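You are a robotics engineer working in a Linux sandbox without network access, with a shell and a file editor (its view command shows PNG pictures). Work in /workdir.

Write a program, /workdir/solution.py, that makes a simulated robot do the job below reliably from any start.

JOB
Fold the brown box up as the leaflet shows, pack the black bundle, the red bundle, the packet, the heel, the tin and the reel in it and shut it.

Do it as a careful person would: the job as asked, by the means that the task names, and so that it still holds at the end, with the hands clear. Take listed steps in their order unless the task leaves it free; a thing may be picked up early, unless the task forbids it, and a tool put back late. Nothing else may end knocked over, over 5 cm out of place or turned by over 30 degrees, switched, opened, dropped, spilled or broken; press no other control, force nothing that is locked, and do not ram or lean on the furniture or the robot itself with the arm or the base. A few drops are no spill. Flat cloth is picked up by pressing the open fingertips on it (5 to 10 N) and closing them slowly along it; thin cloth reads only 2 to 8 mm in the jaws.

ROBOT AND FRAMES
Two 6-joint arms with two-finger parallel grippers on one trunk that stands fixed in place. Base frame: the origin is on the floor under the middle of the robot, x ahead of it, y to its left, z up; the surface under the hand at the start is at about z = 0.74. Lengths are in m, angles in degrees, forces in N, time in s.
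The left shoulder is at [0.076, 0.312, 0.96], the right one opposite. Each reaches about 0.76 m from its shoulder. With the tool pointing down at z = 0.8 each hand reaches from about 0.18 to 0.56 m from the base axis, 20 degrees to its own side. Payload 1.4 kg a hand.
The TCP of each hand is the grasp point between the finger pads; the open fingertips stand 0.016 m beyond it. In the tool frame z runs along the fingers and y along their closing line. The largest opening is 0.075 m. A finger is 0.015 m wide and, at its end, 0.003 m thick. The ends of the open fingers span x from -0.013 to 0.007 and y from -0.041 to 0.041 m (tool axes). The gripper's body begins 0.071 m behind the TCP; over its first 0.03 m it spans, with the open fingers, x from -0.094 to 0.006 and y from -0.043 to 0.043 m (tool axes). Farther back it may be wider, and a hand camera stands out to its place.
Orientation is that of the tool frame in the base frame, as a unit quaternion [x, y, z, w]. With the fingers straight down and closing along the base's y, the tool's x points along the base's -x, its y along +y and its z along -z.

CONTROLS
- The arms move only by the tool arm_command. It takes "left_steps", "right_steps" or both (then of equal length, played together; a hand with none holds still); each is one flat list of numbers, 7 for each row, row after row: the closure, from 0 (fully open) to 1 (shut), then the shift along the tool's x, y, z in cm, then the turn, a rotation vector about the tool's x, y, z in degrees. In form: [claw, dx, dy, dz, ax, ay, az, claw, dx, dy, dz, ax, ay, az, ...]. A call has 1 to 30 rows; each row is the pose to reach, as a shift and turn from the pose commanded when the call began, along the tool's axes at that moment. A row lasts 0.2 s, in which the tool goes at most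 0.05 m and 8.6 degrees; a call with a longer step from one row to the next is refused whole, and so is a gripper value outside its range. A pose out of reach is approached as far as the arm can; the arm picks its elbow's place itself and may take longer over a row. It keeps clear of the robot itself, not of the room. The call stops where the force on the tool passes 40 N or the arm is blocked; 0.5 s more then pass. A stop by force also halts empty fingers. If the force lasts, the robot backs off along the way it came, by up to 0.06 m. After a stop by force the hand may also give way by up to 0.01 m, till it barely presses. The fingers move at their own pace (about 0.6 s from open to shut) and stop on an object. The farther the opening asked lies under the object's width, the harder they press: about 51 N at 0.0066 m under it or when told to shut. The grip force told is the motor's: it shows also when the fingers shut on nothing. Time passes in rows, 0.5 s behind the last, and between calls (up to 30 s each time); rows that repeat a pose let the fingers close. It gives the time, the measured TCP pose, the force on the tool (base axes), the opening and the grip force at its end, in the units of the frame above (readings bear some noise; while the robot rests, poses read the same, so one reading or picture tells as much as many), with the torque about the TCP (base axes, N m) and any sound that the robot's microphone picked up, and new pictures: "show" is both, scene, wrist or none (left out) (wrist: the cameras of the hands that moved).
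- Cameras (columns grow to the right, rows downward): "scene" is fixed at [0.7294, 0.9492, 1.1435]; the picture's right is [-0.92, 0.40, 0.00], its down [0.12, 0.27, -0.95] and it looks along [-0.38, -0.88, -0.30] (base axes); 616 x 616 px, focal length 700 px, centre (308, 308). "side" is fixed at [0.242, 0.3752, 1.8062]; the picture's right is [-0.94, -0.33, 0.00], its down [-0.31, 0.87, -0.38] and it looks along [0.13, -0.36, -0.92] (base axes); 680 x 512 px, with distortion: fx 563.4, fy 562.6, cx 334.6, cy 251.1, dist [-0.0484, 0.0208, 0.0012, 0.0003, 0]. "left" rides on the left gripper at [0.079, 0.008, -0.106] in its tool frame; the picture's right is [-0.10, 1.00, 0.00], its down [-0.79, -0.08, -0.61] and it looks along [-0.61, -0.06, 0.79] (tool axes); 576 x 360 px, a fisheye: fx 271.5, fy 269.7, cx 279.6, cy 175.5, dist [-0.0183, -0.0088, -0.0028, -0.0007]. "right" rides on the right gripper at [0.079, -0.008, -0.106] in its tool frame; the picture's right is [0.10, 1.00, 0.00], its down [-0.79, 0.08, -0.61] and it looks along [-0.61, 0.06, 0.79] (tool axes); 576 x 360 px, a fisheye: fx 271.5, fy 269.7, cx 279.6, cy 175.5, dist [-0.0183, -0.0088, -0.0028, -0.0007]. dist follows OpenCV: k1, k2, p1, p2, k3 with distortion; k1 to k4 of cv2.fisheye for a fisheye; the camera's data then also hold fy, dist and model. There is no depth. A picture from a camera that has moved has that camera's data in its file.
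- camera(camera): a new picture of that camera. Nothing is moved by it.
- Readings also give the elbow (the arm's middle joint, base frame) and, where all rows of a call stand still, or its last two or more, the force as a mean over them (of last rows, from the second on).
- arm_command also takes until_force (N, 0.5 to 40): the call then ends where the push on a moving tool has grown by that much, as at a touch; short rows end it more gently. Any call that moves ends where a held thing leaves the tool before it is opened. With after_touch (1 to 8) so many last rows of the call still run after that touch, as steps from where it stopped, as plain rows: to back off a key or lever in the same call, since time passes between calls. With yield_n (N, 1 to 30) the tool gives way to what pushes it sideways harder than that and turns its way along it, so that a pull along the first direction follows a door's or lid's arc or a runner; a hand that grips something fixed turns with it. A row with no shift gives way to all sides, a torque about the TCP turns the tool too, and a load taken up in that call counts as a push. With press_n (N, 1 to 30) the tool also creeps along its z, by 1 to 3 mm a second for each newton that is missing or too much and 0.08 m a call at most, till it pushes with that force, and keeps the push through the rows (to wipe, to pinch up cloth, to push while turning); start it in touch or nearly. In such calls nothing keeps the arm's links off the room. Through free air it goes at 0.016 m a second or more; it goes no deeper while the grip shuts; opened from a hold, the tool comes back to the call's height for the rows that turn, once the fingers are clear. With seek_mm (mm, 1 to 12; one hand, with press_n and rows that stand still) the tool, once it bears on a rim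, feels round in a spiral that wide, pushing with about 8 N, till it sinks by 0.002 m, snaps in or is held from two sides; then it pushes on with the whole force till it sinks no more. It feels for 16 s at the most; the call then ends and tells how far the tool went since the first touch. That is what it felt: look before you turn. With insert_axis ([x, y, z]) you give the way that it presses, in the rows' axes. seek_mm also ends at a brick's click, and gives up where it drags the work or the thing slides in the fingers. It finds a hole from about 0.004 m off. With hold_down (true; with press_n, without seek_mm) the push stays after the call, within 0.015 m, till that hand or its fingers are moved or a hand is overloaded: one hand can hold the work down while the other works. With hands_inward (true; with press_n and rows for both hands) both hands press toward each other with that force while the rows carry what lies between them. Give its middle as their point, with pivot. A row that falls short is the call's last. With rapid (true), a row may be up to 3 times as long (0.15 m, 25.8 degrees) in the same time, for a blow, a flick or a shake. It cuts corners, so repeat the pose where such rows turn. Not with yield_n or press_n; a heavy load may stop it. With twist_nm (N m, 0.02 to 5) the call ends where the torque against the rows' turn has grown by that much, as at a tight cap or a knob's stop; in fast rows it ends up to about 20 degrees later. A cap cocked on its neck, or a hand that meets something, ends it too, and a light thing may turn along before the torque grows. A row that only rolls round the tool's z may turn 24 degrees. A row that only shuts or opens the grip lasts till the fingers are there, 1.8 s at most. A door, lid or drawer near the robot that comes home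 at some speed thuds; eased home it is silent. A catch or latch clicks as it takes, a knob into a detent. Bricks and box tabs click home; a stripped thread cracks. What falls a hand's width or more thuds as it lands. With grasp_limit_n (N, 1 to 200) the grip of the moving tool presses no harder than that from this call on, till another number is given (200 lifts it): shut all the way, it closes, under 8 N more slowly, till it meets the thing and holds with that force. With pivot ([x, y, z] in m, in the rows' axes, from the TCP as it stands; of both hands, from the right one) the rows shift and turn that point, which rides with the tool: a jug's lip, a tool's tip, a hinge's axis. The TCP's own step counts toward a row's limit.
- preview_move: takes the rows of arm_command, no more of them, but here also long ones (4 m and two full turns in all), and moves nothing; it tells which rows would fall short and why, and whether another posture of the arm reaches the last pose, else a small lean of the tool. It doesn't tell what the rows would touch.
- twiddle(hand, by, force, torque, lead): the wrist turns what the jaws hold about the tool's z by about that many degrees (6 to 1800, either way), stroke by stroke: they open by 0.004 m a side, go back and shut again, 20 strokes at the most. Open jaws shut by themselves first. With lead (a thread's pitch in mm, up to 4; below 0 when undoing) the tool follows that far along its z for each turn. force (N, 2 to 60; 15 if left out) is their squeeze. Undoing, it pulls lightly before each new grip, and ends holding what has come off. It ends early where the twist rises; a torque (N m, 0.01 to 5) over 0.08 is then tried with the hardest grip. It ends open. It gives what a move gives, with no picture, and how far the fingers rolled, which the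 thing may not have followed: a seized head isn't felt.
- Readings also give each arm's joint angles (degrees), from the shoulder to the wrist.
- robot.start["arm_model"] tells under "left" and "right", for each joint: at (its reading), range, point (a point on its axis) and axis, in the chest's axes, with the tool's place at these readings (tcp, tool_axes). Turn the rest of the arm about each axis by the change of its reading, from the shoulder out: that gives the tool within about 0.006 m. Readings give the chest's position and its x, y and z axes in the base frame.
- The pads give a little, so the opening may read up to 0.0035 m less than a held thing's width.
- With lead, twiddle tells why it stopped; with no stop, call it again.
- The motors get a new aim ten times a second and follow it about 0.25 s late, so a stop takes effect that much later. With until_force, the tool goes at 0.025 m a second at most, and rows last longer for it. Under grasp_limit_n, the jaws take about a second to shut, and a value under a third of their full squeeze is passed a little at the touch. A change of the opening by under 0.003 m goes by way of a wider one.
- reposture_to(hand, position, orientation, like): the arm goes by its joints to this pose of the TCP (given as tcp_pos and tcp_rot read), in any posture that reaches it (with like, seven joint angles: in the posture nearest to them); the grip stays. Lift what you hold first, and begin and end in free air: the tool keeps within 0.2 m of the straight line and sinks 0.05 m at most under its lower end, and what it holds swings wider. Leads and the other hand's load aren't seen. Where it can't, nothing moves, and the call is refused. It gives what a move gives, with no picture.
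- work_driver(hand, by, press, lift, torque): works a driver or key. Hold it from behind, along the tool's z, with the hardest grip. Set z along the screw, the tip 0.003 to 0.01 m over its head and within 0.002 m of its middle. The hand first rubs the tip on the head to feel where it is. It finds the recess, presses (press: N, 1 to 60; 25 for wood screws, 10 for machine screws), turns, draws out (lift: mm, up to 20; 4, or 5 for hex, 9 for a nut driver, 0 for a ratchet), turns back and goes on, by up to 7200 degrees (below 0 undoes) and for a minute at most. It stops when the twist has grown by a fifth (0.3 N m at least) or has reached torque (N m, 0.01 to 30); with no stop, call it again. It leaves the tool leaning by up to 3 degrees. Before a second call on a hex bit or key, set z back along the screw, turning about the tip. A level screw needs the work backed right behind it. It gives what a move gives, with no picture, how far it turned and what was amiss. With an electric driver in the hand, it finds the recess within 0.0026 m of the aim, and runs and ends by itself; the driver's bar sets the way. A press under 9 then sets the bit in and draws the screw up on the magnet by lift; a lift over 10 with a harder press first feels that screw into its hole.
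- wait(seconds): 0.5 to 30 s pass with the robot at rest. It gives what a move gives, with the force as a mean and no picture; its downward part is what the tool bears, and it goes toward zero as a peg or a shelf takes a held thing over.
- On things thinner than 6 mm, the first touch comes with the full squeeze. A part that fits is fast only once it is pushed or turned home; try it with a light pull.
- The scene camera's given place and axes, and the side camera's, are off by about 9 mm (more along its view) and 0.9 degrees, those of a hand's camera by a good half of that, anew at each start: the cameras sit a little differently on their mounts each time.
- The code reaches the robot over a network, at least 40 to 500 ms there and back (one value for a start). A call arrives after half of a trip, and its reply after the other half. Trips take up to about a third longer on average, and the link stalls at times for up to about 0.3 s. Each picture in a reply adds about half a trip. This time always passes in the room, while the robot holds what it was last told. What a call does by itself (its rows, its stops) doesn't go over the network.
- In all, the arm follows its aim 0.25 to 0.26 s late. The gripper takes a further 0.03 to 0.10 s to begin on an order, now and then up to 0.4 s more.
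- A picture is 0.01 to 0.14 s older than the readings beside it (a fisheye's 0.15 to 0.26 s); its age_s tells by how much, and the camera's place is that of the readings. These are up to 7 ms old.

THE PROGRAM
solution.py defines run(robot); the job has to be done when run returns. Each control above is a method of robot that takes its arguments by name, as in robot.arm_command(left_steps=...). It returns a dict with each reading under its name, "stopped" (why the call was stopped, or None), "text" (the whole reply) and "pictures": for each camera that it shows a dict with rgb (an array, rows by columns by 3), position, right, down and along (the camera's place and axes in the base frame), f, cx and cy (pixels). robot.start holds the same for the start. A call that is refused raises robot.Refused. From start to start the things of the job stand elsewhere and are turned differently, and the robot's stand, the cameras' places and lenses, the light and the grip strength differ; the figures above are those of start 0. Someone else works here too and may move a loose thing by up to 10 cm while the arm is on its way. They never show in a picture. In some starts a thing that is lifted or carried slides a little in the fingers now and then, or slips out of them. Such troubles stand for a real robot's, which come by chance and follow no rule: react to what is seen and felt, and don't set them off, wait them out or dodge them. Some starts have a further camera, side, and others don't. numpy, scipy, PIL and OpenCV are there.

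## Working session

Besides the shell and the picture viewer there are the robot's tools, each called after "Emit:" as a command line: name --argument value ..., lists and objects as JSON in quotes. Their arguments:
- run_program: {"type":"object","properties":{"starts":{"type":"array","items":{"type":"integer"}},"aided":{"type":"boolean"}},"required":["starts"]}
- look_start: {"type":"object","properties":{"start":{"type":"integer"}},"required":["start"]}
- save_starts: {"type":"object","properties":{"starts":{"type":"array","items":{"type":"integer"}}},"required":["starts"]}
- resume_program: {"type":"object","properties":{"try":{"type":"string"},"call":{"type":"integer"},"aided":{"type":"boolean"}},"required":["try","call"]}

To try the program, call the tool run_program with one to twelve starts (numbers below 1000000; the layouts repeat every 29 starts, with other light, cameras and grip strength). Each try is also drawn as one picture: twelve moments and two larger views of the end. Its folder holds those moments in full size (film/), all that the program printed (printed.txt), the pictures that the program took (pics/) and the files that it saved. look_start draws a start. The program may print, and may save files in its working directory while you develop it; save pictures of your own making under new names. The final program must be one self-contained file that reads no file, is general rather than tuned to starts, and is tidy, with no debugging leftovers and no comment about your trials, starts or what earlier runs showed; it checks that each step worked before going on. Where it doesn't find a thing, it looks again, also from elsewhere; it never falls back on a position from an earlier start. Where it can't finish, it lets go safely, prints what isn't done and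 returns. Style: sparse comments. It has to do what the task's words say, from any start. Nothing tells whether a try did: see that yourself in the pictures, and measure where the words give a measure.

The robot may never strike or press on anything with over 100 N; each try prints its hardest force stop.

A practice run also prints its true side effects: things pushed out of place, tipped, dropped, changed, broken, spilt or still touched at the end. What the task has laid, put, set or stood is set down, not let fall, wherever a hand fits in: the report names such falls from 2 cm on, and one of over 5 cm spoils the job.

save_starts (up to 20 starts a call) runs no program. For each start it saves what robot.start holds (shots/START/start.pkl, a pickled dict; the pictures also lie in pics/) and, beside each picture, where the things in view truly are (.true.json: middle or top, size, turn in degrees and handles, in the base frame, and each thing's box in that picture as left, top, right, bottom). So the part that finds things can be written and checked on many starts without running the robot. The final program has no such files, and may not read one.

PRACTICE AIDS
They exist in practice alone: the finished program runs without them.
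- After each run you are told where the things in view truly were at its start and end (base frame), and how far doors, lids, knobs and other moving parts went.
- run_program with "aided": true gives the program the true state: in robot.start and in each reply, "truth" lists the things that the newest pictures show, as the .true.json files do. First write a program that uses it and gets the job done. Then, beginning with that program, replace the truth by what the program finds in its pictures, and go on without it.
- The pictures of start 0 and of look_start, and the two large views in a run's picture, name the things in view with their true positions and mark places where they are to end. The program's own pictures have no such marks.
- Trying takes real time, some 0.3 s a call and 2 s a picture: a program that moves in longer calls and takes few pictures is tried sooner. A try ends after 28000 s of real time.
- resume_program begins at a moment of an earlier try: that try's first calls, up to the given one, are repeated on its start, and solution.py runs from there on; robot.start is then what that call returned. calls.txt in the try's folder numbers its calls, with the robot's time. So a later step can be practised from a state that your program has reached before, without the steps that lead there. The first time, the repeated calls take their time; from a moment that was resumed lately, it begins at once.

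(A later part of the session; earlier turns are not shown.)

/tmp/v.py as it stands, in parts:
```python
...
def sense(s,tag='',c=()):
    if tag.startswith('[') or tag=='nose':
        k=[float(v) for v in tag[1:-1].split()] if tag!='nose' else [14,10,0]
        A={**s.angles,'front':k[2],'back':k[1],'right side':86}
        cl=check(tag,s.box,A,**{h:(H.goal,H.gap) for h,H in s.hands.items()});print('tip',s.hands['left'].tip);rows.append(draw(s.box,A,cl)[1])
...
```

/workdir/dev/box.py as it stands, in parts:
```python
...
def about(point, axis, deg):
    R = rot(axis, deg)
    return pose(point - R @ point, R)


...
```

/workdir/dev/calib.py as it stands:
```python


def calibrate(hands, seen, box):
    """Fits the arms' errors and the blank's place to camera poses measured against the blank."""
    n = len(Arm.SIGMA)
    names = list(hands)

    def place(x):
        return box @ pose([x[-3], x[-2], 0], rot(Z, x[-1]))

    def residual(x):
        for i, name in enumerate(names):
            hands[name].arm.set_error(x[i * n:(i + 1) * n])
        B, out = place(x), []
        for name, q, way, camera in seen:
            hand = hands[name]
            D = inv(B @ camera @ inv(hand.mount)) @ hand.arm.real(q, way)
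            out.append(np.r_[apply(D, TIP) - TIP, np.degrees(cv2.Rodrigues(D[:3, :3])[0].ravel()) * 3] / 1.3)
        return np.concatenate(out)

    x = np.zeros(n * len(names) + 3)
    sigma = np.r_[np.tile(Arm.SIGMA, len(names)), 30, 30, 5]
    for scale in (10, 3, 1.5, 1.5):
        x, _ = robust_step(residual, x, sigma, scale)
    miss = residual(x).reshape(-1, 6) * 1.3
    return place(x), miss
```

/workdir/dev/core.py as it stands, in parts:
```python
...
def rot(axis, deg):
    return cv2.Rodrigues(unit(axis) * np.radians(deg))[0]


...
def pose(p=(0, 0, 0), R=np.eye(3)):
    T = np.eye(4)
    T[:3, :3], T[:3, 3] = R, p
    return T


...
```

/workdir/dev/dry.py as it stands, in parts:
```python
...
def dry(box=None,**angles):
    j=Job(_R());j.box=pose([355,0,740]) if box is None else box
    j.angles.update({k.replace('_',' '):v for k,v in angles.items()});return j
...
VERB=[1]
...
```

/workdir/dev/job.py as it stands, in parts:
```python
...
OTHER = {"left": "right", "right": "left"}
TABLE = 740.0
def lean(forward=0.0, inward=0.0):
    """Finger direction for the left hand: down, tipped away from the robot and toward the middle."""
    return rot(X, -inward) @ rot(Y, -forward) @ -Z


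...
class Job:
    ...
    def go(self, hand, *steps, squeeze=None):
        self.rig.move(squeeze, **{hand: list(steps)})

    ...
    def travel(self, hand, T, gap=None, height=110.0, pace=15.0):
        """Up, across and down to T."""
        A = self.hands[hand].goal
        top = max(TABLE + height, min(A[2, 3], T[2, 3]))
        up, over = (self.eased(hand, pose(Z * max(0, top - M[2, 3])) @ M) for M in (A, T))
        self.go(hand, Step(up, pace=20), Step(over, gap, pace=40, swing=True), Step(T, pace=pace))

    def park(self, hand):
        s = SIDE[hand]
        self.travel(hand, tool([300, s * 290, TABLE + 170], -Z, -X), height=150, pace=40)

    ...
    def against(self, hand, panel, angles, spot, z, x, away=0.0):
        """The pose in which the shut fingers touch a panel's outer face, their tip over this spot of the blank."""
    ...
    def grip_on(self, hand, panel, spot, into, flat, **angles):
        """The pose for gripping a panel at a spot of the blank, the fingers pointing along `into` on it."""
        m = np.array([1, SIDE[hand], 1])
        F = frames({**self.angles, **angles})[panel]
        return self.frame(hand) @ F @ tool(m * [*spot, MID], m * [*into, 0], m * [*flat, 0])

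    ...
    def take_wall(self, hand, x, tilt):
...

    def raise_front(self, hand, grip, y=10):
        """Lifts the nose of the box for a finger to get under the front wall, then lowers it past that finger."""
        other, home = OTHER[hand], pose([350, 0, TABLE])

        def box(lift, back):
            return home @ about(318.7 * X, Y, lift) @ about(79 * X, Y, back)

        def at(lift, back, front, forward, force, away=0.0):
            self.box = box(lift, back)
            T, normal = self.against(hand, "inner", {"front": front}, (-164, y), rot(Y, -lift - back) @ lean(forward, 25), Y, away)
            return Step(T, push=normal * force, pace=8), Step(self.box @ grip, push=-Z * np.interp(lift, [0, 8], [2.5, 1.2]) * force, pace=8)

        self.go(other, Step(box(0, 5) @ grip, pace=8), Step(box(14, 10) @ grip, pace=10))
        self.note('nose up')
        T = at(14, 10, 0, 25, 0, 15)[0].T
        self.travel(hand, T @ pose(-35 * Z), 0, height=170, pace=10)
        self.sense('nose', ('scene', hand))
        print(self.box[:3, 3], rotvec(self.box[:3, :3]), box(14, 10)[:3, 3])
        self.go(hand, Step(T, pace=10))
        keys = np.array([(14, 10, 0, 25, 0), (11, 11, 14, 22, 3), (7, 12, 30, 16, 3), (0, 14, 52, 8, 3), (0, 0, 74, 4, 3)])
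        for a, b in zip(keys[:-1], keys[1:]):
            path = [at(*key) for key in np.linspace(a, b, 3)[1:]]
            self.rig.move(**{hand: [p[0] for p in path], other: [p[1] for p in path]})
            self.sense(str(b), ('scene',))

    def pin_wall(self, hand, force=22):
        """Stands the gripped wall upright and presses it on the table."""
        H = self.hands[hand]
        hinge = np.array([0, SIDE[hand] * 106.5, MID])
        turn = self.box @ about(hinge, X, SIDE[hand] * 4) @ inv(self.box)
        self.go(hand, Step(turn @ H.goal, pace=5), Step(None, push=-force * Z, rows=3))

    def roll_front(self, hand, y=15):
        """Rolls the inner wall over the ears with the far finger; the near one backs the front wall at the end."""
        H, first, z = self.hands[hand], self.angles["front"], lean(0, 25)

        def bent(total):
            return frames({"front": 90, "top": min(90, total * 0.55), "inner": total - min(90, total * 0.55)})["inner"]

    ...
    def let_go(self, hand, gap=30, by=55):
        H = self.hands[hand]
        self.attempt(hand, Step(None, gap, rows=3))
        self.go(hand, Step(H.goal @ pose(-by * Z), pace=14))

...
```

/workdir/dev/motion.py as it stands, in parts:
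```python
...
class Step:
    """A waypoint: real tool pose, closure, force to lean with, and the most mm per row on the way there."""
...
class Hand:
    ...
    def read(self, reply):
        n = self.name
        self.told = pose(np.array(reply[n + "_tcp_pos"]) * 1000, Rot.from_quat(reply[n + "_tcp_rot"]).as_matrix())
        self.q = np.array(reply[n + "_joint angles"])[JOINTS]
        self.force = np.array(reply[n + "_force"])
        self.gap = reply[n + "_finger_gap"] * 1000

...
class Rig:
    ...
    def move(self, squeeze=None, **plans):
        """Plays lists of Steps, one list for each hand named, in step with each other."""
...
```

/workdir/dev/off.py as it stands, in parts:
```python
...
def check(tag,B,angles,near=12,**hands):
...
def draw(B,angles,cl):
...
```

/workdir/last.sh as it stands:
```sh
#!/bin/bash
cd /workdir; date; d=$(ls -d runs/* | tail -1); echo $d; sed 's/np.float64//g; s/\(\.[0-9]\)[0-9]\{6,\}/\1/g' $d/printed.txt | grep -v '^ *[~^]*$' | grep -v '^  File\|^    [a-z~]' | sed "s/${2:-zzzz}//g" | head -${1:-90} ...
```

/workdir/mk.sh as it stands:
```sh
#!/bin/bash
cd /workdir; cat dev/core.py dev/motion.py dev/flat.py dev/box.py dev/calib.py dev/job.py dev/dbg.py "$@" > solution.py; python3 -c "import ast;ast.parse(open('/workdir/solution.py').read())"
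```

View /tmp/a.png

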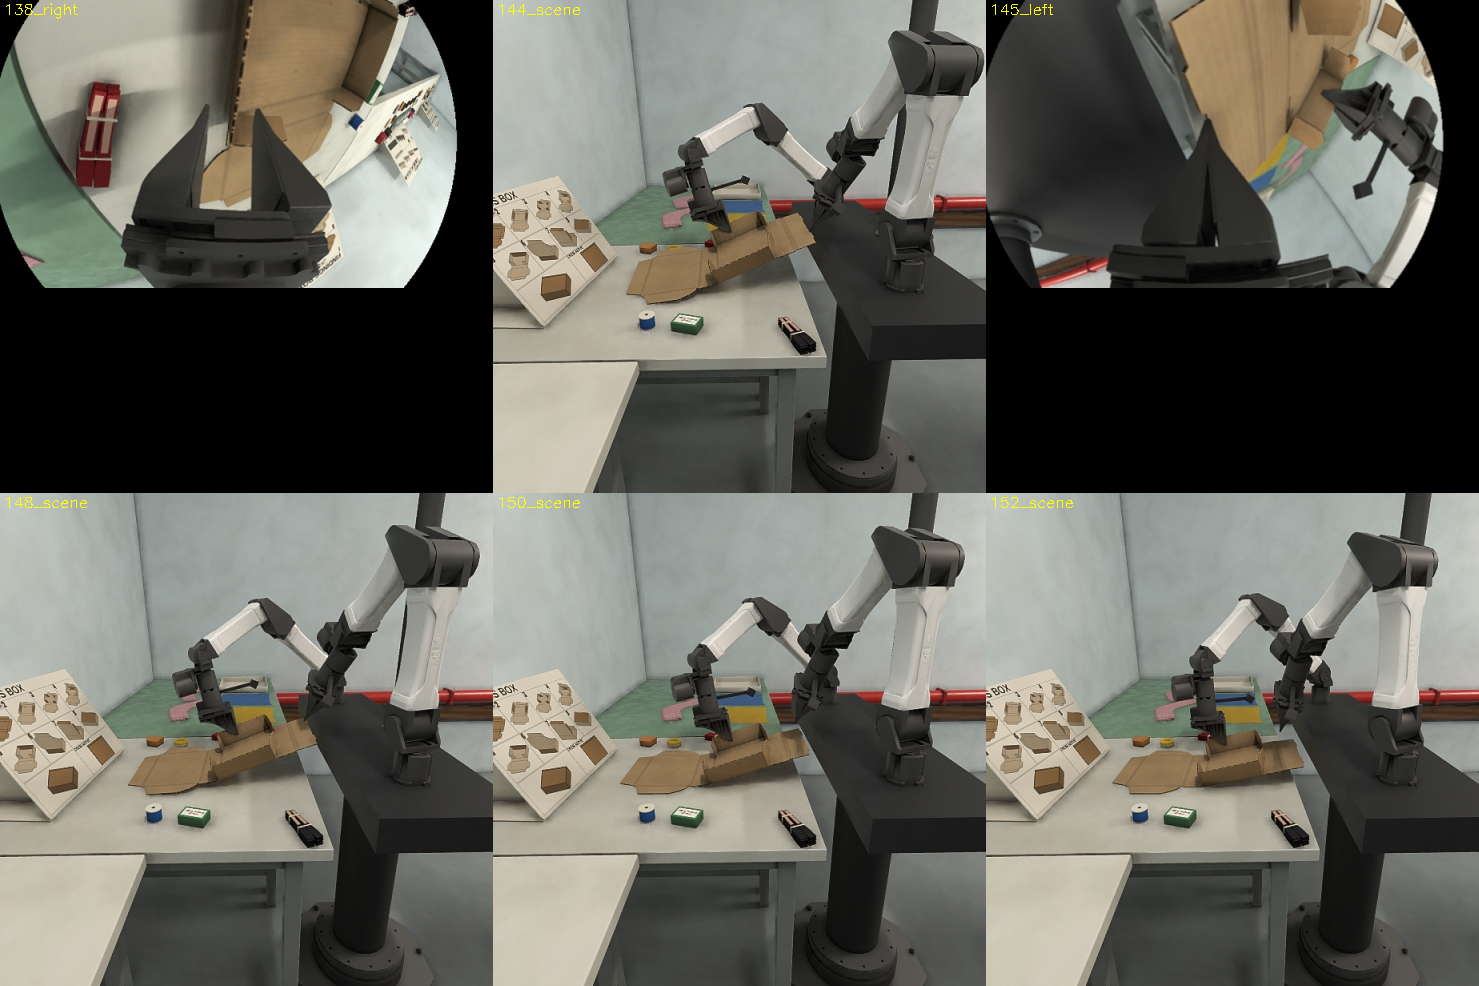

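```bash
cd /workdir && sed -i 's/self.travel(hand, T @ pose(-35 \* Z), 0, height=170, pace=10)/self.travel(hand, T @ pose(-35 * Z), 0, height=215, pace=12)/' dev/job.py && ./mk.sh dev/e2.py
```

```text
(no output)
```

Emit:
resume_program --try "030_start10" --call 59 --aided true

```text
start 10: the program crashed; ended at 250 s after 68 calls; force stops 0; side effects: fb box right side is still touched; picture: runs/059_start10/film.png
truly, at the start (base frame, m): brown box middle [0.392, 0.04, 0.741], turned -90.0 degrees; black bundle middle [0.257, 0.29, 0.75], turned 21.0 degrees; brown box inside top [0.393, 0.04, 0.743], turned -90.0 degrees; red bundle middle [0.434, -0.251, 0.75], turned -116.0 degrees; packet middle [0.478, 0.25, 0.751], turned 163.0 degrees; heel middle [0.68, -0.226, 0.751], turned 73.0 degrees; tin middle [0.585, -0.205, 0.75], turned -2.0 degrees; reel middle [0.565, 0.24, 0.755], turned 147.0 degrees; yellow duster middle [0.373, -0.577, 0.74]; pink sock middle [0.64, -0.682, 0.743]; brown box left front ear middle [0.287, 0.172, 0.741], turned to -0.0 degrees (shut 90.0, open 0.0); brown box left side middle [0.392, 0.171, 0.741], turned to 0.0 degrees (shut 90.0, open 0.0)
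truly, at the end (base frame, m): brown box middle [0.359, -0.008, 0.741], turned -93.0 degrees; black bundle middle [0.257, 0.29, 0.75], turned 21.0 degrees; brown box inside top [0.361, -0.008, 0.743], turned -93.0 degrees; red bundle middle [0.434, -0.251, 0.75], turned -116.0 degrees; packet middle [0.478, 0.25, 0.751], turned 163.0 degrees; heel middle [0.68, -0.226, 0.751], turned 73.0 degrees; tin middle [0.585, -0.205, 0.75], turned -2.0 degrees; reel middle [0.565, 0.24, 0.755], turned 147.0 degrees; brown box right side middle [0.354, -0.115, 0.766], turned to 89.9 degrees (shut 90.0, open 0.0); brown box inner wall middle [0.2, 0.0, 0.744], turned to -0.1 degrees (shut 90.0, open 0.0); brown box right back ear middle [0.43, -0.091, 0.766], turned to 91.9 degrees (shut 90.0, open 0.0); brown box wall top middle [0.228, -0.002, 0.743], turned to -0.5 degrees (shut 90.0, open 0.0); brown box front wall middle [0.256, -0.003, 0.742], turned to 2.1 degrees (shut 90.0, open 0.0); brown box left front ear middle [0.28, 0.083, 0.774], turned to 74.6 degrees (shut 90.0, open 0.0); brown box right front ear middle [0.274, -0.082, 0.766], turned to 78.3 degrees (shut 90.0, open 0.0); brown box back wall middle [0.463, -0.013, 0.741], turned to 0.2 degrees (shut 90.0, open 0.0)
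truly, parts that move: brown box left front ear turns from 90 (shut) to 0 (open) degrees: -0 at the start, -1 to 141.1 on the way, 74.6 at the end; brown box left side turns from 90 (shut) to 0 (open) degrees: 0 at the start, 0 to 76 on the way, 72.2 at the end; brown box front wall turns from 90 (shut) to 0 (open) degrees: 0 at the start, 0 to 14.2 on the way, 2.1 at the end; brown box back wall turns from 90 (shut) to 0 (open) degrees: 0 at the start, 0 to 12.5 on the way, 0.2 at the end; brown box wall top turns from 90 (shut) to 0 (open) degrees: -0 at the start, -0.5 to 7.9 on the way, -0.5 at the end; brown box left back ear turns from 90 (shut) to 0 (open) degrees: -1 at the start, -1 to 168.7 on the way, 90.6 at the end; brown box right side turns from 90 (shut) to 0 (open) degrees: 72.2 at the start, 61.1 to 90.7 on the way, 89.9 at the end; brown box inner wall turns from 90 (shut) to 0 (open) degrees: -0 at the start, -0.1 to 6.8 on the way, -0.1 at the end
bear=92.4 Rfear=78.1 Lside=72.2
 wall grip 2.1 [ 24.6 115.4  15.4] [  26.  -113.3   14.3]
#111 gripped [0.38, -0.006, 0.742] -90.0 0 Rside=84.3 Rbear=92.4 Rfear=78.0 Lbear=90.6
#112 nose up [0.363, -0.003, 0.826] -90.0 23 Rside=84.1 Rbear=92.0 Rfear=78.0 bwall=6.0 Lside=72.2
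#115 nose [0.359, -0.004, 0.828] -90.0 24 Rside=84.6 Rbear=91.9 Rfear=78.0 Lfear=74.6 bwall=6.5
[359.6  -4.  826.6] [ -0.4 -24.    0.3] [364.    0.  830.1]
#118 [11 11 14 22  3] [0.366, -0.008, 0.809] -93.0 23 Rside=90.6 innerwall=3.3 walltop=4.0 Rbear=91.9 fwall=7.5 Rfear=78.1 Lfear=74.6 bwall=8.8
#120 [ 7 12 30 16  3] [0.369, -0.006, 0.786] -95.0 19 Rside=89.5 innerwall=6.8 Rbear=91.9 walltop=7.9 fwall=14.2 Rfear=78.6 Lfear=74.6 bwall=9.2
#122 [ 0 14 52  8  3] [0.366, -0.009, 0.758] -93.0 12 Rside=87.4 Rbear=91.9 walltop=-0.5 fwall=2.0 Rfear=78.6 Lfear=74.6 bwall=12.5
#124 [ 0  0 74  4  3] [0.361, -0.009, 0.741] -93.0 0 Rside=86.4 Rbear=91.9 walltop=-0.5 fwall=2.0 Lfear=74.6 Rfear=78.3
#126 pinned [0.359, -0.008, 0.741] -93.0 0 Rside=89.7 Rbear=91.9 walltop=-0.5 fwall=2.1 Lfear=74.6 Rfear=78.3
   STOP 127 ['left'] ["left hand out of reach, approached as far as the arm can: row 10 (row 10: the arm would meet the robot's body; short by 0.007 m and 1.0 degrees)"] | []
Traceback (most recent call last):
  File "solution.py", line 1087, in run
    ears(j);front(j)
            ~~~~~^^^
  File "solution.py", line 1084, in front
    j.roll_front('left');j.sense('',('side','scene','left'));j.save('e')
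    ~~~~~~~~~~~~^^^^^^^^
  File "solution.py", line 826, in roll_front
    self.go(hand, Step(T, push=normal * 3, pace=6))
    ~~~~~~~^^^^^^^^^^^^^^^^^^^^^^^^^^^^^^^^^^^^^^^^
  File "solution.py", line 599, in go
    self.rig.move(squeeze, **{hand: list(steps)})
    ~~~~~~~~~~~~~^^^^^^^^^^^^^^^^^^^^^^^^^^^^^^^^
  File "solution.py", line 385, in move
    self.send(rows[i:i + 30], squeeze)
    ~~~~~~~~~^^^^^^^^^^^^^^^^^^^^^^^^^
  File "solution.py", line 1035, in _send1
    try: _send0(self,rows,*a)
         ~~~~~~^^^^^^^^^^^^^^
  File "solution.py", line 409, in send
    raise Stopped(str(reply["stopped"] or short))
<run_path>.Stopped: ["left hand out of reach, approached as far as the arm can: row 10 (row 10: the arm would meet the robot's body; short by 0.007 m and 1.0 degrees)"]
```

```bash
cd /workdir && python3 - <<'E'
s=open('dev/job.py').read()
a=s.index('    def raise_front(');b=s.index('    def pin_wall(')
new='''    def raise_front(self, hand, grip, y=10):
        """Lifts the nose of the box for the hand to grip the front strip, and lowers it while the strip is held up."""
        other, home = OTHER[hand], pose([350, 0, TABLE])

        def at(lift, back, front, bend, force):
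            self.box = home @ about(318.7 * X, Y, lift) @ about(79 * X, Y, back)
            T = self.grip_on(hand, "inner", (-157, y), (1, -0.47), (0, 1), front=front, top=bend / 2, inner=bend / 2)
            push = rot(Y, lift + back + front) @ Z * force
            return Step(T, push=push, pace=12), Step(self.box @ grip, push=-push - Z * force, pace=12)

        self.go(other, at(0, 5, 0, 0, 0)[1], at(14, 10, 0, 0, 0)[1])
        self.note('nose up')
        flat, T = at(14, 10, 0, 0, 0)[0].T, at(14, 10, 0, 20, 0)[0].T
        self.travel(hand, pose(-40 * flat[:3, 2]) @ T, 66, height=215, pace=14)
        self.go(hand, Step(T, pace=12), Step(T, 0, rows=5))
        self.note(f'strip grip {self.hands[hand].gap}')
        keys = np.array([(14, 10, 0, 20, 0), (10, 11, 22, 18, 3), (0, 13, 66, 12, 3), (0, 12, 92, 10, 3)])
        path = [at(*key) for a, b in zip(keys[:-1], keys[1:]) for key in np.linspace(a, b, 5)[1:]]
        self.rig.move(**{hand: [p[0] for p in path], other: [p[1] for p in path]})
        self.sense('front folded', ('scene',))
        self.rig.move(**{n: [step] for n, step in zip((hand, other), at(0, 12, 62, 4, 0))})
        self.let_go(hand, 30, 40)
        self.sense('front rests', ('scene',))

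        def under(back, front, force, away=0.0):
            self.box = home @ about(79 * X, Y, back)
            T, normal = self.against(hand, "inner", {"front": front, "top": 0, "inner": 0}, (-158, y),
                                     rot(Y, -back) @ lean(6, 25), Y, away)
            return Step(T, push=normal * force, pace=8), Step(self.box @ grip, push=-Z * 2.5 * force, pace=8)

        T = under(12, 46, 0, 12)[0].T
        self.go(hand, Step(T @ pose(-45 * Z), 0, pace=15), Step(T, pace=10))
        self.note('under')
        path = [under(*key) for key in np.linspace((12, 52, 1), (0, 76, 3), 4)]
        self.rig.move(**{hand: [p[0] for p in path], other: [p[1] for p in path]})
        self.sense('front up', ('scene',))

'''
open('dev/job.py','w').write(s[:a]+new+s[b:])
E
cat /tmp/v.py; cat dev/t_lid.py
```

```text
exec(open('/workdir/dev/off.py').read());exec(open('/workdir/dev/dry.py').read());exec(open('/workdir/dev/e2.py').read())
base=dict(left_side=72,right_side=61,left_front_ear=76,right_front_ear=76,left_back_ear=92,right_back_ear=92)
j=dry(pose([350,0,740]),**base);j.park('left');j.park('right');VERB[0]=2
rows=[]
def sense(s,tag='',c=()):
    if tag.startswith('[') or tag=='nose':
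        k=[float(v) for v in tag[1:-1].split()] if tag!='nose' else [14,10,0]
        A={**s.angles,'front':k[2],'back':k[1],'right side':86}
        cl=check(tag,s.box,A,**{h:(H.goal,H.gap) for h,H in s.hands.items()});print('tip',s.hands['left'].tip);rows.append(draw(s.box,A,cl)[1])
Job.sense=sense
g=j.take_wall('right',26,8);j.raise_front('left',g)
j.angles['right side']=90
for a in (80,90):
    j.angles['front']=a;T,_=j.against('left','inner',{},(-166,15),lean(0,25),Y);cl=check(str(a),j.box,j.angles,left=(T,45),right=(j.hands['right'].goal,2))
rows.append(draw(j.box,j.angles,cl)[1])
cv2.imwrite('/tmp/a.png',np.vstack([np.hstack(rows[:3]),np.hstack(rows[3:6])]))
exec(open('/workdir/dev/off.py').read());exec(open('/workdir/dev/dry.py').read());exec(open('/workdir/dev/e2.py').read())
base=dict(left_side=90,right_side=90,front=90,top=90,inner=90,left_front_ear=90,right_front_ear=90,left_back_ear=85,right_back_ear=85)
j=dry(pose([355,0,740]),**base);j.park('left');j.park('right');VERB[0]=1
_sh=Job.shape
def sh(s,hand,at,*keys,**kw):
    _sh(s,hand,at,*keys,**kw);k=keys[-1];s.angles.update({'back':k[0],'lid':k[1],(hand+' wing' if at==s.wing_pose else 'flap'):k[2]})
    check(str(k),s.box,s.angles,**{h:(H.goal,H.gap) for h,H in s.hands.items()})
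Job.shape=sh
j.take_wall("right",2,-10);first_wing(j);second_wing(j);flap(j)
```

```bash
cd /workdir && cat > /tmp/v.py <<'E'
exec(open('/workdir/dev/off.py').read());exec(open('/workdir/dev/dry.py').read());exec(open('/workdir/dev/e2.py').read())
base=dict(left_side=72,right_side=61,left_front_ear=76,right_front_ear=76,left_back_ear=92,right_back_ear=92)
j=dry(pose([350,0,740]),**base);j.park('left');j.park('right');VERB[0]=2
rows=[]
K={'strip':(0,20,10),'front f':(92,10,12),'front r':(47,0,12),'under':(47,0,12),'front u':(76,0,0)}
def sense(s,tag='',c=()):
    for k,v in K.items():
      if tag.startswith(k):
        A={**s.angles,'front':v[0],'top':v[1]/2,'inner':v[1]/2,'back':v[2],'right side':86}
        cl=check(tag,s.box,A,**{h:(H.goal,H.gap) for h,H in s.hands.items()});print('tip',s.hands['left'].tip);rows.append(draw(s.box,A,cl)[1])
Job.sense=Job.note=sense
g=j.take_wall('right',26,8);j.raise_front('left',g)
rows.append(rows[0]*0)
cv2.imwrite('/tmp/a.png',np.vstack([np.hstack(rows[:3]),np.hstack(rows[3:6])]))
E
python3 /tmp/v.py
```

```text
   travel<park ['left'] lroom=8
   travel<take_wall ['right']  [ 12.  26. 119.  19.  63.  19.]
   take_wall ['right']  [ 16.  34. 120.   9.  65.  23.]
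 wall grip 2 [ 26.  113.5  14.2] [  26.  -113.5   14.2]
   take_wall ['right']  [ 28.  36. 107.  29.  91.  29.]
   raise_front ['right'] rroom=9 [23. 54. 60. 79. 80. 22.]
   travel<raise_front ['left'] ltip-PLATE=35 [ 90. -11. 141.  15. 131. -25.]
   raise_front ['left'] ltip-PLATE=38 lfinger-PLATE=36 [ 82.  -5. 141.   5. 126. -32.]
strip grip 2 | L room 34 tip-inner -1 finger-inner -1 | R room 9 tip-Rside -1 finger-Rside -1 | apart 156
tip [226.   10.  902.8]
   raise_front ['left', 'right'] apart=40 [ 39.  34.  90.  57.  55. -46.] [25. 45. 90. 47. 85. 27.]
front folded | L room 31 tip-inner -1 finger-inner -1 | R room 41 tip-Rside -1 finger-Rside -1 | apart 40
tip [297.8  10.  848.6]
   raise_front ['left', 'right']  [ 59.   6. 128.  18.  87. -32.] [25. 45. 90. 47. 85. 27.]
   let_go<raise_front ['left']  [ 59.   6. 128.  18.  87. -32.]
   let_go<raise_front ['left']  [ 58.  -2. 127.  27.  87. -33.]
front rests | L room 48 | R room 41 tip-Rside -1 finger-Rside -1 | apart 104
tip [247.5  27.  885.1]
   raise_front ['left'] ltip-PLATE=32 lfinger-PLATE=18 lbody-PLATE=34 lcam-PLATE=26 [ 65.   6. 134.  14.  85. -25.]
under | L room 41 finger-PLATE 18 finger-inner 7 | R room 41 tip-Rside -1 finger-Rside -1 | apart 80
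tip [202.  10. 822.]
   raise_front ['left', 'right'] lbody-PLATE=39 [ 58.  11. 130.  14.  82. -32.] [ 28.  36. 107.  28.  91.  29.]
front up | L room 45 tip-inner 1 finger-inner -1 | R room 60 tip-Rside -1 finger-Rside -1 | apart 61
tip [239.8  10.  815.1]
```

View /tmp/a.png

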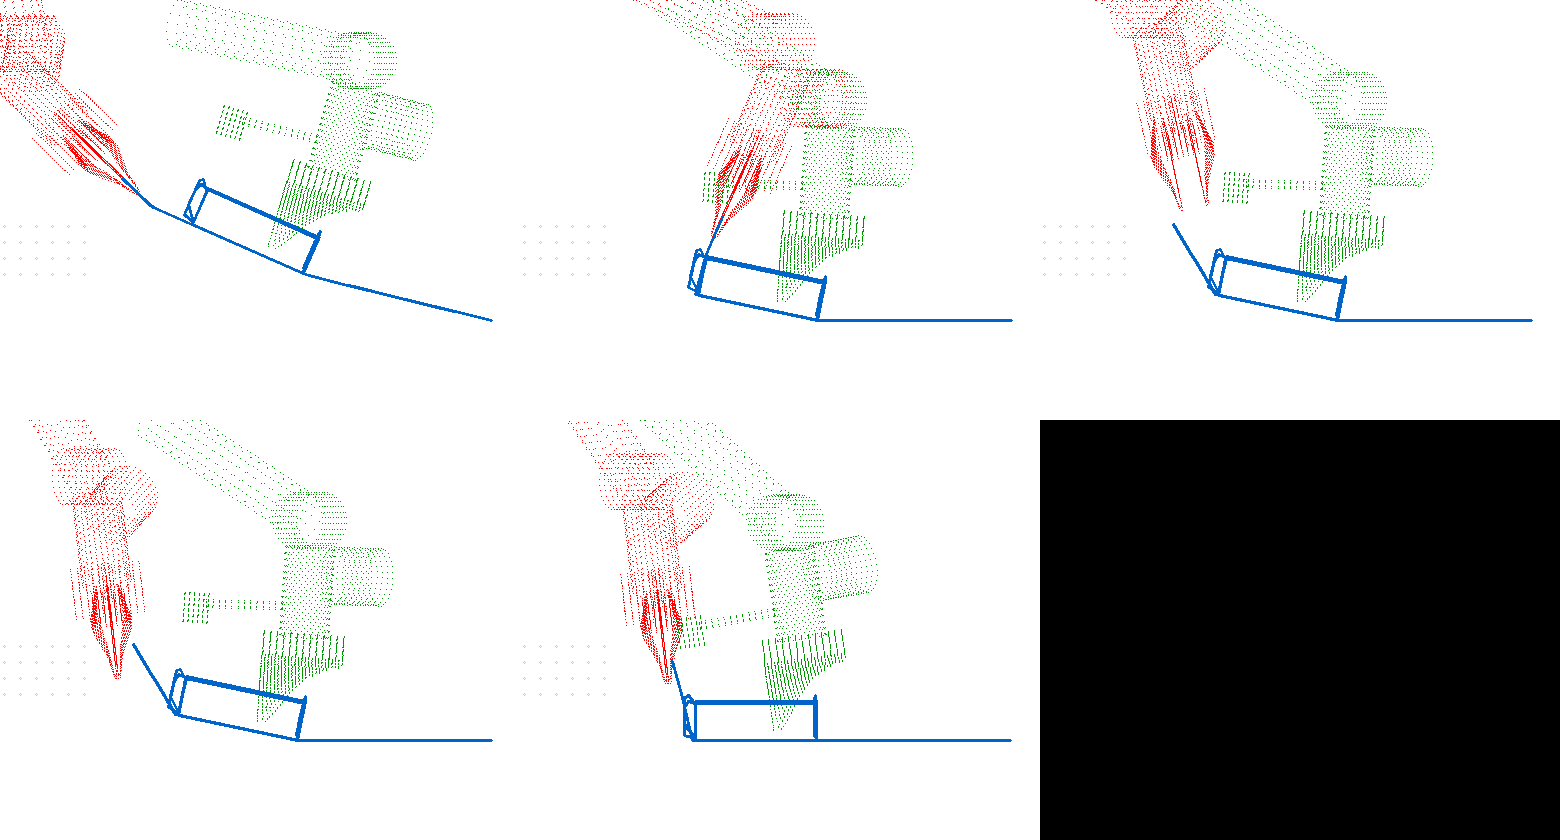

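```bash
cd /workdir && sed -i 's/{"front": front, "top": 0, "inner": 0}, (-158, y),/{"front": front, "top": 0, "inner": 0}, (-160, y),/; s/T = under(12, 46, 0, 12)\[0\].T/T = under(14, 46, 0, 9)[0].T/; s/np.linspace((12, 52, 1), (0, 76, 3), 4)/np.linspace((14, 52, 1), (0, 78, 3), 4)/; s/at(0, 12, 62, 4, 0))})/at(0, 14, 60, 4, 0))})/' dev/job.py && ./mk.sh dev/e2.py
```

```text
(no output)
```

Emit:
resume_program --try "030_start10" --call 59 --aided true

```text
start 10: the program crashed; ended at 380 s after 146 calls; force stops 2, the hardest at 40 N; side effects: fb box front is still touched; fb box inner is still touched; picture: runs/060_start10/film.png
truly, at the start (base frame, m): brown box middle [0.392, 0.04, 0.741], turned -90.0 degrees; black bundle middle [0.257, 0.29, 0.75], turned 21.0 degrees; brown box inside top [0.393, 0.04, 0.743], turned -90.0 degrees; red bundle middle [0.434, -0.251, 0.75], turned -116.0 degrees; packet middle [0.478, 0.25, 0.751], turned 163.0 degrees; heel middle [0.68, -0.226, 0.751], turned 73.0 degrees; tin middle [0.585, -0.205, 0.75], turned -2.0 degrees; reel middle [0.565, 0.24, 0.755], turned 147.0 degrees; yellow duster middle [0.373, -0.577, 0.74]; pink sock middle [0.64, -0.682, 0.743]; brown box left front ear middle [0.287, 0.172, 0.741], turned to -0.0 degrees (shut 90.0, open 0.0); brown box left side middle [0.392, 0.171, 0.741], turned to 0.0 degrees (shut 90.0, open 0.0)
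truly, at the end (base frame, m): brown box middle [0.347, 0.011, 0.742], turned -95.0 degrees; black bundle middle [0.257, 0.29, 0.75], turned 21.0 degrees; brown box inside top [0.348, 0.011, 0.744], turned -95.0 degrees; red bundle middle [0.434, -0.251, 0.75], turned -116.0 degrees; packet middle [0.478, 0.25, 0.751], turned 163.0 degrees; heel middle [0.68, -0.226, 0.751], turned 73.0 degrees; tin middle [0.585, -0.205, 0.75], turned -2.0 degrees; reel middle [0.565, 0.24, 0.755], turned 147.0 degrees; brown box right side middle [0.338, -0.095, 0.767], turned to 91.4 degrees (shut 90.0, open 0.0); brown box wall top middle [0.27, 0.017, 0.791], turned to 87.9 degrees (shut 90.0, open 0.0); brown box inner wall middle [0.274, 0.017, 0.767], turned to 92.6 degrees (shut 90.0, open 0.0); brown box front wall middle [0.267, 0.017, 0.766], turned to 89.5 degrees (shut 90.0, open 0.0); brown box left lid wing middle [0.499, 0.106, 0.844], turned to 74.3 degrees (shut 90.0, open 0.0); brown box right back ear middle [0.414, -0.073, 0.766], turned to 92.1 degrees (shut 90.0, open 0.0); brown box left back ear middle [0.429, 0.084, 0.768], turned to 88.5 degrees (shut 90.0, open 0.0); brown box left side middle [0.355, 0.117, 0.767], turned to 89.1 degrees (shut 90.0, open 0.0)
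truly, parts that move: brown box left front ear turns from 90 (shut) to 0 (open) degrees: -0 at the start, -1 to 143.9 on the way, 89.6 at the end; brown box left side turns from 90 (shut) to 0 (open) degrees: 0 at the start, 0 to 91.7 on the way, 89.1 at the end; brown box front wall turns from 90 (shut) to 0 (open) degrees: 0 at the start, 0 to 90.6 on the way, 89.5 at the end; brown box back wall turns from 90 (shut) to 0 (open) degrees: 0 at the start, 0 to 30.4 on the way, 28.7 at the end; brown box wall top turns from 90 (shut) to 0 (open) degrees: -0 at the start, -0 to 96.5 on the way, 87.9 at the end; brown box left back ear turns from 90 (shut) to 0 (open) degrees: -1 at the start, -1 to 168.3 on the way, 88.5 at the end; brown box right side turns from 90 (shut) to 0 (open) degrees: 72.2 at the start, 59.5 to 91.5 on the way, 91.4 at the end; brown box inner wall turns from 90 (shut) to 0 (open) degrees: -0 at the start, -0 to 101.6 on the way, 92.6 at the end
 lflap=1.1
#197 wing grip 2.3 [0.344, 0.012, 0.742] -93.0 0 Llwing=28.2 Rside=91.4 walltop=87.7 innerwall=92.8 fwall=89.5 lid=26.4 Lbear=88.5 lflap=1.0
#198 (48, 38, 138) [0.348, 0.01, 0.742] -95.0 0 Llwing=142.8 Rside=91.4 walltop=87.8 lid=38.4 innerwall=92.7 fwall=89.6 lflap=1.0 Lbear=88.5
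#199  back~47 [0.348, 0.01, 0.742] -95.0 0 Llwing=142.8 Rside=91.4 walltop=87.8 lid=38.4 innerwall=92.7 fwall=89.6 lflap=1.0 Lbear=88.5
      left off [ 2.6  4.  -4.5] [-0.   0.9  0.6] F [-0.2  3.7  0.1] tau [ 1.3  0.8 -0.5  0.2 -0.   0.3]
      right off [ 1.5 -2.8 -2.6] [-0.8 -0.3 -1.3] F [-1.6 -2.2 19.4] tau [ 0.1  4.7  3.   1.3  0.6 -0.3]
#200 (48, 36, 78) [0.346, 0.011, 0.742] -95.0 0 Llwing=83.1 Rside=91.4 walltop=87.9 innerwall=92.6 fwall=89.5 lid=35.8 Lbear=88.5 lflap=1.0
#205  back~32 lid~28 [0.347, 0.011, 0.742] -95.0 0 Rside=91.4 walltop=87.9 innerwall=92.6 fwall=89.5 Llwing=74.3 Rbear=92.1 Lbear=88.5 Lside=89.1
== saved g at call 205
Traceback (most recent call last):
  File "solution.py", line 1100, in run
    first_wing(j);j.save('f');second_wing(j);j.save('g');flap(j);j.park('left');j.sense('',('scene','side','left','right'));j.save('h')
                                                         ~~~~^^^
  File "solution.py", line 1086, in flap
    j.fold_flap('left')
    ~~~~~~~~~~~^^^^^^^^
  File "solution.py", line 951, in fold_flap
    self.travel(hand, pose(-40 * self.flap_pose(hand, back, lid, 0)[:3, 2]) @ T, 70, height=200)
    ~~~~~~~~~~~^^^^^^^^^^^^^^^^^^^^^^^^^^^^^^^^^^^^^^^^^^^^^^^^^^^^^^^^^^^^^^^^^^^^^^^^^^^^^^^^^
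  File "solution.py", line 623, in travel
    self.go(hand, Step(up, pace=20), Step(over, gap, pace=40, swing=True), Step(T, pace=pace))
    ~~~~~~~^^^^^^^^^^^^^^^^^^^^^^^^^^^^^^^^^^^^^^^^^^^^^^^^^^^^^^^^^^^^^^^^^^^^^^^^^^^^^^^^^^^
  File "solution.py", line 599, in go
    self.rig.move(squeeze, **{hand: list(steps)})
    ~~~~~~~~~~~~~^^^^^^^^^^^^^^^^^^^^^^^^^^^^^^^^
  File "solution.py", line 373, in move
    tracks[n] += self.hands[n].rows(plan[i])
                 ~~~~~~~~~~~~~~~~~~^^^^^^^^^
  File "solution.py", line 330, in rows
    raise Failed(f"the {self.name} arm cannot reach {B[:3, 3].round()} {q.round()} {room}")
<run_path>.Failed: the left arm cannot reach [563.  44. 964.] [ 25.  64.  12.  83.  65. -69.] -99.0
```

```bash
cd /workdir && ./last.sh 170 ' \(Lfear\|Rfear\)=[0-9.]*' | tail -n +22
```

```text
 wall grip 2.2 [ 24.1 115.6  15.2] [  26.  -113.6   14.1]
#111 gripped [0.382, -0.007, 0.742] -91.0 0 Rside=84.7 Rbear=92.9 Lbear=88.4
#112 nose up [0.363, -0.004, 0.827] -89.0 24 Rside=84.2 Rbear=92.5 bwall=6.5 Lside=72.5
#114 strip grip 2.2 [0.361, -0.006, 0.828] -90.0 24 innerwall=8.8 Rside=85.7 walltop=8.4 Rbear=92.4 fwall=2.3 bwall=6.8
#116 front folded [0.35, -0.009, 0.758] -92.0 12 innerwall=5.2 Rside=87.0 walltop=6.5 Rbear=92.4 fwall=90.5 bwall=12.5
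#120 front rests [0.355, -0.002, 0.76] -90.0 13 Rside=84.6 Rbear=92.4 innerwall=1.4 walltop=1.4 fwall=44.6 bwall=11.5
#121 under [0.355, -0.002, 0.76] -90.0 13 Rside=84.6 innerwall=1.4 walltop=1.4 Rbear=92.4 fwall=44.5 bwall=11.6
#123 front up [0.357, -0.002, 0.741] -92.0 0 innerwall=3.1 Rside=85.0 walltop=3.6 Rbear=92.4 fwall=74.2 bwall=1.0
#125 pinned [0.36, -0.003, 0.741] -93.0 0 innerwall=3.0 Rside=89.1 walltop=3.4 Rbear=92.4 fwall=73.5 bwall=0.7
#128 front up [0.361, -0.003, 0.741] -93.0 0 Rside=89.2 innerwall=4.3 Rbear=92.4 walltop=4.9 fwall=89.0 bwall=0.7
#129 aim 20 at 30.0 f 5.0 gap 55 [-60.5  10.1  92.9] [-4.4  2.3  3.1] [0.361, -0.003, 0.741] -93.0 0 Rside=89.3 innerwall=11.6 walltop=13.8 Rbear=92.4 fwall=90.6 bwall=0.7
#130 aim 50.0 at 49.0 f 3.0 gap 55 [-53.5  11.1  79.2] [-3.9  2.5  3.8] [0.361, -0.003, 0.741] -93.0 0 Rside=89.3 innerwall=13.1 walltop=33.1 Rbear=92.4 fwall=90.6 bwall=0.7
#131 aim 69.0 at 67.0 f 3.0 gap 55 [-50.   11.5  67.4] [-3.5  1.9  5.9] [0.361, -0.003, 0.741] -93.0 0 Rside=89.3 walltop=53.7 innerwall=12.7 fwall=90.6 Rbear=92.4 bwall=0.7
#132 aim 87.0 at 87.0 f 3.0 gap 55 [-47.7  11.6  56.1] [-1.5  0.2  7.4] [0.361, -0.003, 0.741] -93.0 0 walltop=73.7 Rside=89.3 innerwall=12.6 fwall=90.6 Rbear=92.4 Lside=85.3
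#133 aim 107.0 at 107.0 f 3.0 gap 55 [-47.8  11.6  46.8] [-2.6  3.1 15.4] [0.361, -0.003, 0.741] -93.0 0 walltop=89.0 Rside=89.3 innerwall=12.3 fwall=90.6 Rbear=92.4 Lside=91.6
#134 aim 127.0 at 110.0 f 3.0 gap 45 [-48.8  10.7  45.7] [-3.9  5.  21.4] [0.361, -0.003, 0.741] -93.0 0 walltop=89.1 Rside=89.4 innerwall=13.4 fwall=90.5 Rbear=92.4 Lside=91.7
#135 aim 130.0 at 113.0 f 5.0 gap 44 [-46.7   8.   43.5] [-3.7  3.7 21.6] [0.361, -0.003, 0.741] -93.0 0 walltop=87.9 Rside=89.4 innerwall=17.0 fwall=90.6 Rbear=92.4 Lside=91.7
#136 aim 133.0 at 116.0 f 6.9 gap 41 [-45.1   6.6  40.7] [-1.3  2.  18.9] [0.361, -0.003, 0.741] -93.0 0 walltop=85.2 innerwall=25.3 Rside=89.4 fwall=90.6 Rbear=92.4 Lside=91.7
#137 aim 136.0 at 154.0 f 8.8 gap 39 [-52.2  15.2  13.4] [ 2.8 -1.9  2.5] [0.361, -0.003, 0.741] -93.0 0 innerwall=52.4 fwall=90.0 Rside=89.8 walltop=96.2 Rbear=92.4 Lside=90.0
#139 hooked [0.361, -0.003, 0.741] -93.0 0 innerwall=52.4 fwall=90.0 Rside=89.8 walltop=96.2 Rbear=92.4 Lside=90.0
   STOP 141 ['left'] stopped in row 3 (left hand): the held thing left the tool; the commanded pose is now the measured one | []
#141 150 gap 24.7 ((160.0), array([-57.2,  14.5,  14.6])) [-1.1 -0.2  0.7] [0.362, -0.003, 0.742] -93.0 0 innerwall=62.0 fwall=89.5 Rside=89.8 walltop=96.3 Rbear=92.4 Lside=90.0
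   STOP 143 ['left'] stopped in row 3 (left hand): the held thing left the tool; the commanded pose is now the measured one | []
#143 165 gap 17.6 ((177.0), array([-68.9,  15.5,  15.2])) [-0.7 -0.4  0.1] [0.362, -0.003, 0.741] -93.0 0 fwall=89.5 innerwall=100.7 Rside=89.4 walltop=78.2 Rbear=92.4 Lside=88.6
#144 180 gap 9.3 ((180.0), array([-73.4,  14. ,  15.9])) [ 2.6 -2.7  0.4] [0.362, -0.003, 0.742] -93.0 0 innerwall=101.1 fwall=89.6 Rside=89.5 walltop=79.3 Rbear=92.4 Lside=88.7
#146 closed 8.7 [-74.1  13.3  19.5] [ 1.8 -3.9 -4.3] [0.363, -0.003, 0.742] -94.0 0 innerwall=101.1 fwall=89.6 walltop=79.4 Rside=89.5 Rbear=92.4 Lside=88.7
#147 wipe 12 gap 9.3 [-77.6  14.9  16.5] [ 0.3 -1.2 10.9] 12.9 [0.363, -0.003, 0.741] -94.0 0 innerwall=100.9 fwall=89.6 walltop=79.5 Rside=89.4 Rbear=92.4 Lside=88.7
   SOUND 148 heard: click, click
#148 wipe 18 gap 9.4 [-79.4  17.2   7.8] [ 2.3 -2.8 11.7] 11.3 [0.363, -0.003, 0.741] -94.0 0 fwall=89.6 innerwall=99.2 Rside=89.4 walltop=81.2 Rbear=92.4 Lside=88.7
#151 open [0.363, -0.003, 0.741] -93.0 0 Rside=89.3 walltop=81.0 innerwall=98.0 fwall=89.5 Rbear=92.4 Lside=88.7
#152 top 3 [-74.5  16.4  54.3] [-1.2  1.3 10.4] [0.363, -0.003, 0.741] -93.0 0 walltop=81.5 Rside=89.3 innerwall=97.5 fwall=89.5 Rbear=92.4 Lside=88.8
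#153 top 18 [-77.9  18.5  51.7] [-0.9 -1.  19.6] [0.363, -0.003, 0.741] -93.0 0 walltop=85.9 Rside=89.3 innerwall=93.2 fwall=89.6 Rbear=92.4 Lside=89.0
#154 rolled [0.363, -0.003, 0.741] -93.0 0 Rside=89.3 walltop=86.7 Rbear=92.4 innerwall=92.5 fwall=89.4 bwall=0.7
#157  [0.363, -0.003, 0.741] -93.0 0 Rside=89.3 walltop=86.7 Rbear=92.4 innerwall=92.5 fwall=89.4 bwall=0.7
== saved e at call 157
#159 front grip 9.1 [0.363, -0.003, 0.741] -94.0 0 Rside=89.4 Rbear=92.4 walltop=87.0 innerwall=93.5 fwall=90.3 Lside=89.1
   STOP 160 ['right'] stopped in row 2 (right hand): the force on the tool passed its limit at 40 N (the readings are from after the stop); the commanded pose is now the measured one | ['stopped in ro
#162  [0.364, -0.005, 0.742] -94.0 0 Rside=89.3 walltop=87.0 innerwall=93.6 fwall=90.0 Lside=89.1 Rbear=92.3
   OFF 163 left 10 mm 8.5 deg [ 28.6  18.9 147.9 -15.6  48.1 -82.1] [-1.4 -0.5  7.8]
   OFF 164 left 10 mm 8.0 deg [ 28.5  19.  147.8 -15.5  47.8 -82.8] [-1.  -0.4  5.4]
#167 before wing back~-0 lid~-2 [0.358, -0.028, 0.78] -116.0 27 walltop=87.6 innerwall=92.9 fwall=89.5 Lside=89.1 Rlwing=1.3 Lbear=88.0
#168 wing grip 2.0 [0.357, -0.029, 0.78] -116.0 27 Rlwing=27.6 walltop=87.6 innerwall=92.9 fwall=89.5 Lside=89.1 lid=-2.7 lflap=1.1
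 true [358.6 -28.3 778.7] [ -4.6 -26.9 -25.6] planned [347.6 -32.7 783.1] [ -6.8 -27.4 -27.4]
#171 lowered back~56 [0.345, -0.006, 0.745] -92.0 2 Rlwing=26.7 walltop=88.6 innerwall=92.0 fwall=90.5 Lside=89.1 lid=5.9 Rbear=92.4
#172  back~56 [0.345, -0.006, 0.745] -92.0 2 Rlwing=26.7 walltop=88.6 innerwall=92.0 fwall=90.5 Lside=89.1 lid=5.9 Rbear=92.4
      left off [-5.   1.9 -2.2] [ 0.5  0.7 -0.5] F [-1.3 -1.1 22.3] tau [-0.5  6.7  4.5  1.5  1.3 -0.1]
      right off [-1.7 -4.   1.2] [-0.4  0.1 -0.4] F [ 4.1 -3.   0.1] tau [ 1.2 -1.   1.   0.3 -0.2  0.3]
#173 (96, -10, 28) [0.344, -0.006, 0.744] -93.0 1 Rlwing=27.1 walltop=88.6 innerwall=92.0 fwall=90.5 Lside=89.1 lid=6.9 Rbear=92.4
#174  back~79 [0.344, -0.006, 0.744] -93.0 1 Rlwing=27.1 walltop=88.6 innerwall=92.0 fwall=90.5 Lside=89.1 lid=6.9 Rbear=92.4
      left off [-5.3  2.1 -2.4] [ 0.5  0.4 -1. ] F [-1.  -1.3 20.5] tau [-0.5  6.7  4.5  1.4  1.3  0. ]
      right off [-3.2 -6.  -0.1] [-0.7  1.  -0.7] F [ 1.9 -4.1  2.7] tau [ 1.7  0.   2.3  0.  -0.2  0.1]
#175 (36, 68, 28) [0.348, -0.003, 0.742] -91.0 0 Rlwing=28.3 walltop=88.6 innerwall=92.0 fwall=90.5 Lside=89.1 Rbear=92.4 Rside=91.5
#176  back~36 lid~66 [0.348, -0.003, 0.742] -91.0 0 Rlwing=28.3 walltop=88.6 innerwall=92.0 fwall=90.5 Lside=89.1 Rbear=92.4 Rside=91.5
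      left off [-4.1  2.2 -3.2] [ 0.6  0.6 -0.2] F [-0.4 -2.2 18.7] tau [-0.5  6.4  4.5  1.5  1.2 -0.1]
      right off [-7.8 -3.4 -7. ] [ 0.3  3.3 -0.6] F [-2.  -5.1  4. ] tau [ 0.8  2.3  0.3 -0.6  0.2 -0.4]
#177 (48, 38, 138) [0.347, -0.004, 0.742] -92.0 0 Rlwing=136.4 walltop=88.6 innerwall=92.0 fwall=90.5 Lside=89.2 lid=41.4 lflap=1.1
#178  back~42 [0.347, -0.004, 0.742] -92.0 0 Rlwing=136.4 walltop=88.6 innerwall=92.0 fwall=90.5 Lside=89.2 lid=41.4 lflap=1.1
      left off [-3.6  2.4 -3.3] [ 0.7  0.3 -0.4] F [-1.2 -2.  18.8] tau [-0.5  6.4  4.5  1.5  1.2 -0.1]
      right off [-2.7  3.7 -4. ] [-0.8  1.4  1.1] F [-1.7 -1.6 -0.6] tau [-0.5  0.8 -0.6  0.2 -0.1  0.4]
#179 (48, 36, 78) [0.346, -0.004, 0.742] -92.0 0 Rlwing=77.8 walltop=88.6 innerwall=92.0 fwall=90.5 Lside=89.2 lid=42.7 Rbear=92.4
#184  back~31 lid~29 [0.346, -0.004, 0.741] -92.0 0 walltop=88.6 innerwall=92.0 fwall=90.5 Lside=89.2 Rlwing=71.1 Lbear=88.7 Rbear=92.4
== saved f at call 184
   STOP 186 ['left'] stopped in row 2 (left hand): the force on the tool passed its limit at 40 N (the readings are from after the stop); the commanded pose is now the measured one | ['stopped in row 
#190  back~30 lid~27 back~29 lid~28 [0.344, 0.012, 0.741] -93.0 0 Lside=89.0 Rside=91.5 Lbear=88.6 Rlwing=70.9 Rbear=92.1 walltop=87.7
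#192 front grip 9.0 [0.344, 0.012, 0.742] -93.0 0 Rside=91.5 walltop=87.7 innerwall=92.8 fwall=89.5 Rbear=92.1 bwall=28.7 Lside=89.0
#196 before wing back~29 lid~28 [0.344, 0.012, 0.742] -93.0 0 Rside=91.4 walltop=87.7 innerwall=92.8 fwall=89.5 Rbear=92.1 lflap=1.1
#197 wing grip 2.3 [0.344, 0.012, 0.742] -93.0 0 Llwing=28.2 Rside=91.4 walltop=87.7 innerwall=92.8 fwall=89.5 lid=26.4 Lbear=88.5 lflap=1.0
#198 (48, 38, 138) [0.348, 0.01, 0.742] -95.0 0 Llwing=142.8 Rside=91.4 walltop=87.8 lid=38.4 innerwall=92.7 fwall=89.6 lflap=1.0 Lbear=88.5
#199  back~47 [0.348, 0.01, 0.742] -95.0 0 Llwing=142.8 Rside=91.4 walltop=87.8 lid=38.4 innerwall=92.7 fwall=89.6 lflap=1.0 Lbear=88.5
      left off [ 2.6  4.  -4.5] [-0.   0.9  0.6] F [-0.2  3.7  0.1] tau [ 1.3  0.8 -0.5  0.2 -0.   0.3]
      right off [ 1.5 -2.8 -2.6] [-0.8 -0.3 -1.3] F [-1.6 -2.2 19.4] tau [ 0.1  4.7  3.   1.3  0.6 -0.3]
#200 (48, 36, 78) [0.346, 0.011, 0.742] -95.0 0 Llwing=83.1 Rside=91.4 walltop=87.9 innerwall=92.6 fwall=89.5 lid=35.8 Lbear=88.5 lflap=1.0
#205  back~32 lid~28 [0.347, 0.011, 0.742] -95.0 0 Rside=91.4 walltop=87.9 innerwall=92.6 fwall=89.5 Llwing=74.3 Rbear=92.1 Lbear=88.5 Lside=89.1
== saved g at call 205
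Traceback (most recent call last):
<run_path>.Failed: the left arm cannot reach [563.  44. 964.] [ 25.  64.  12.  83.  65. -69.] -99.0
```

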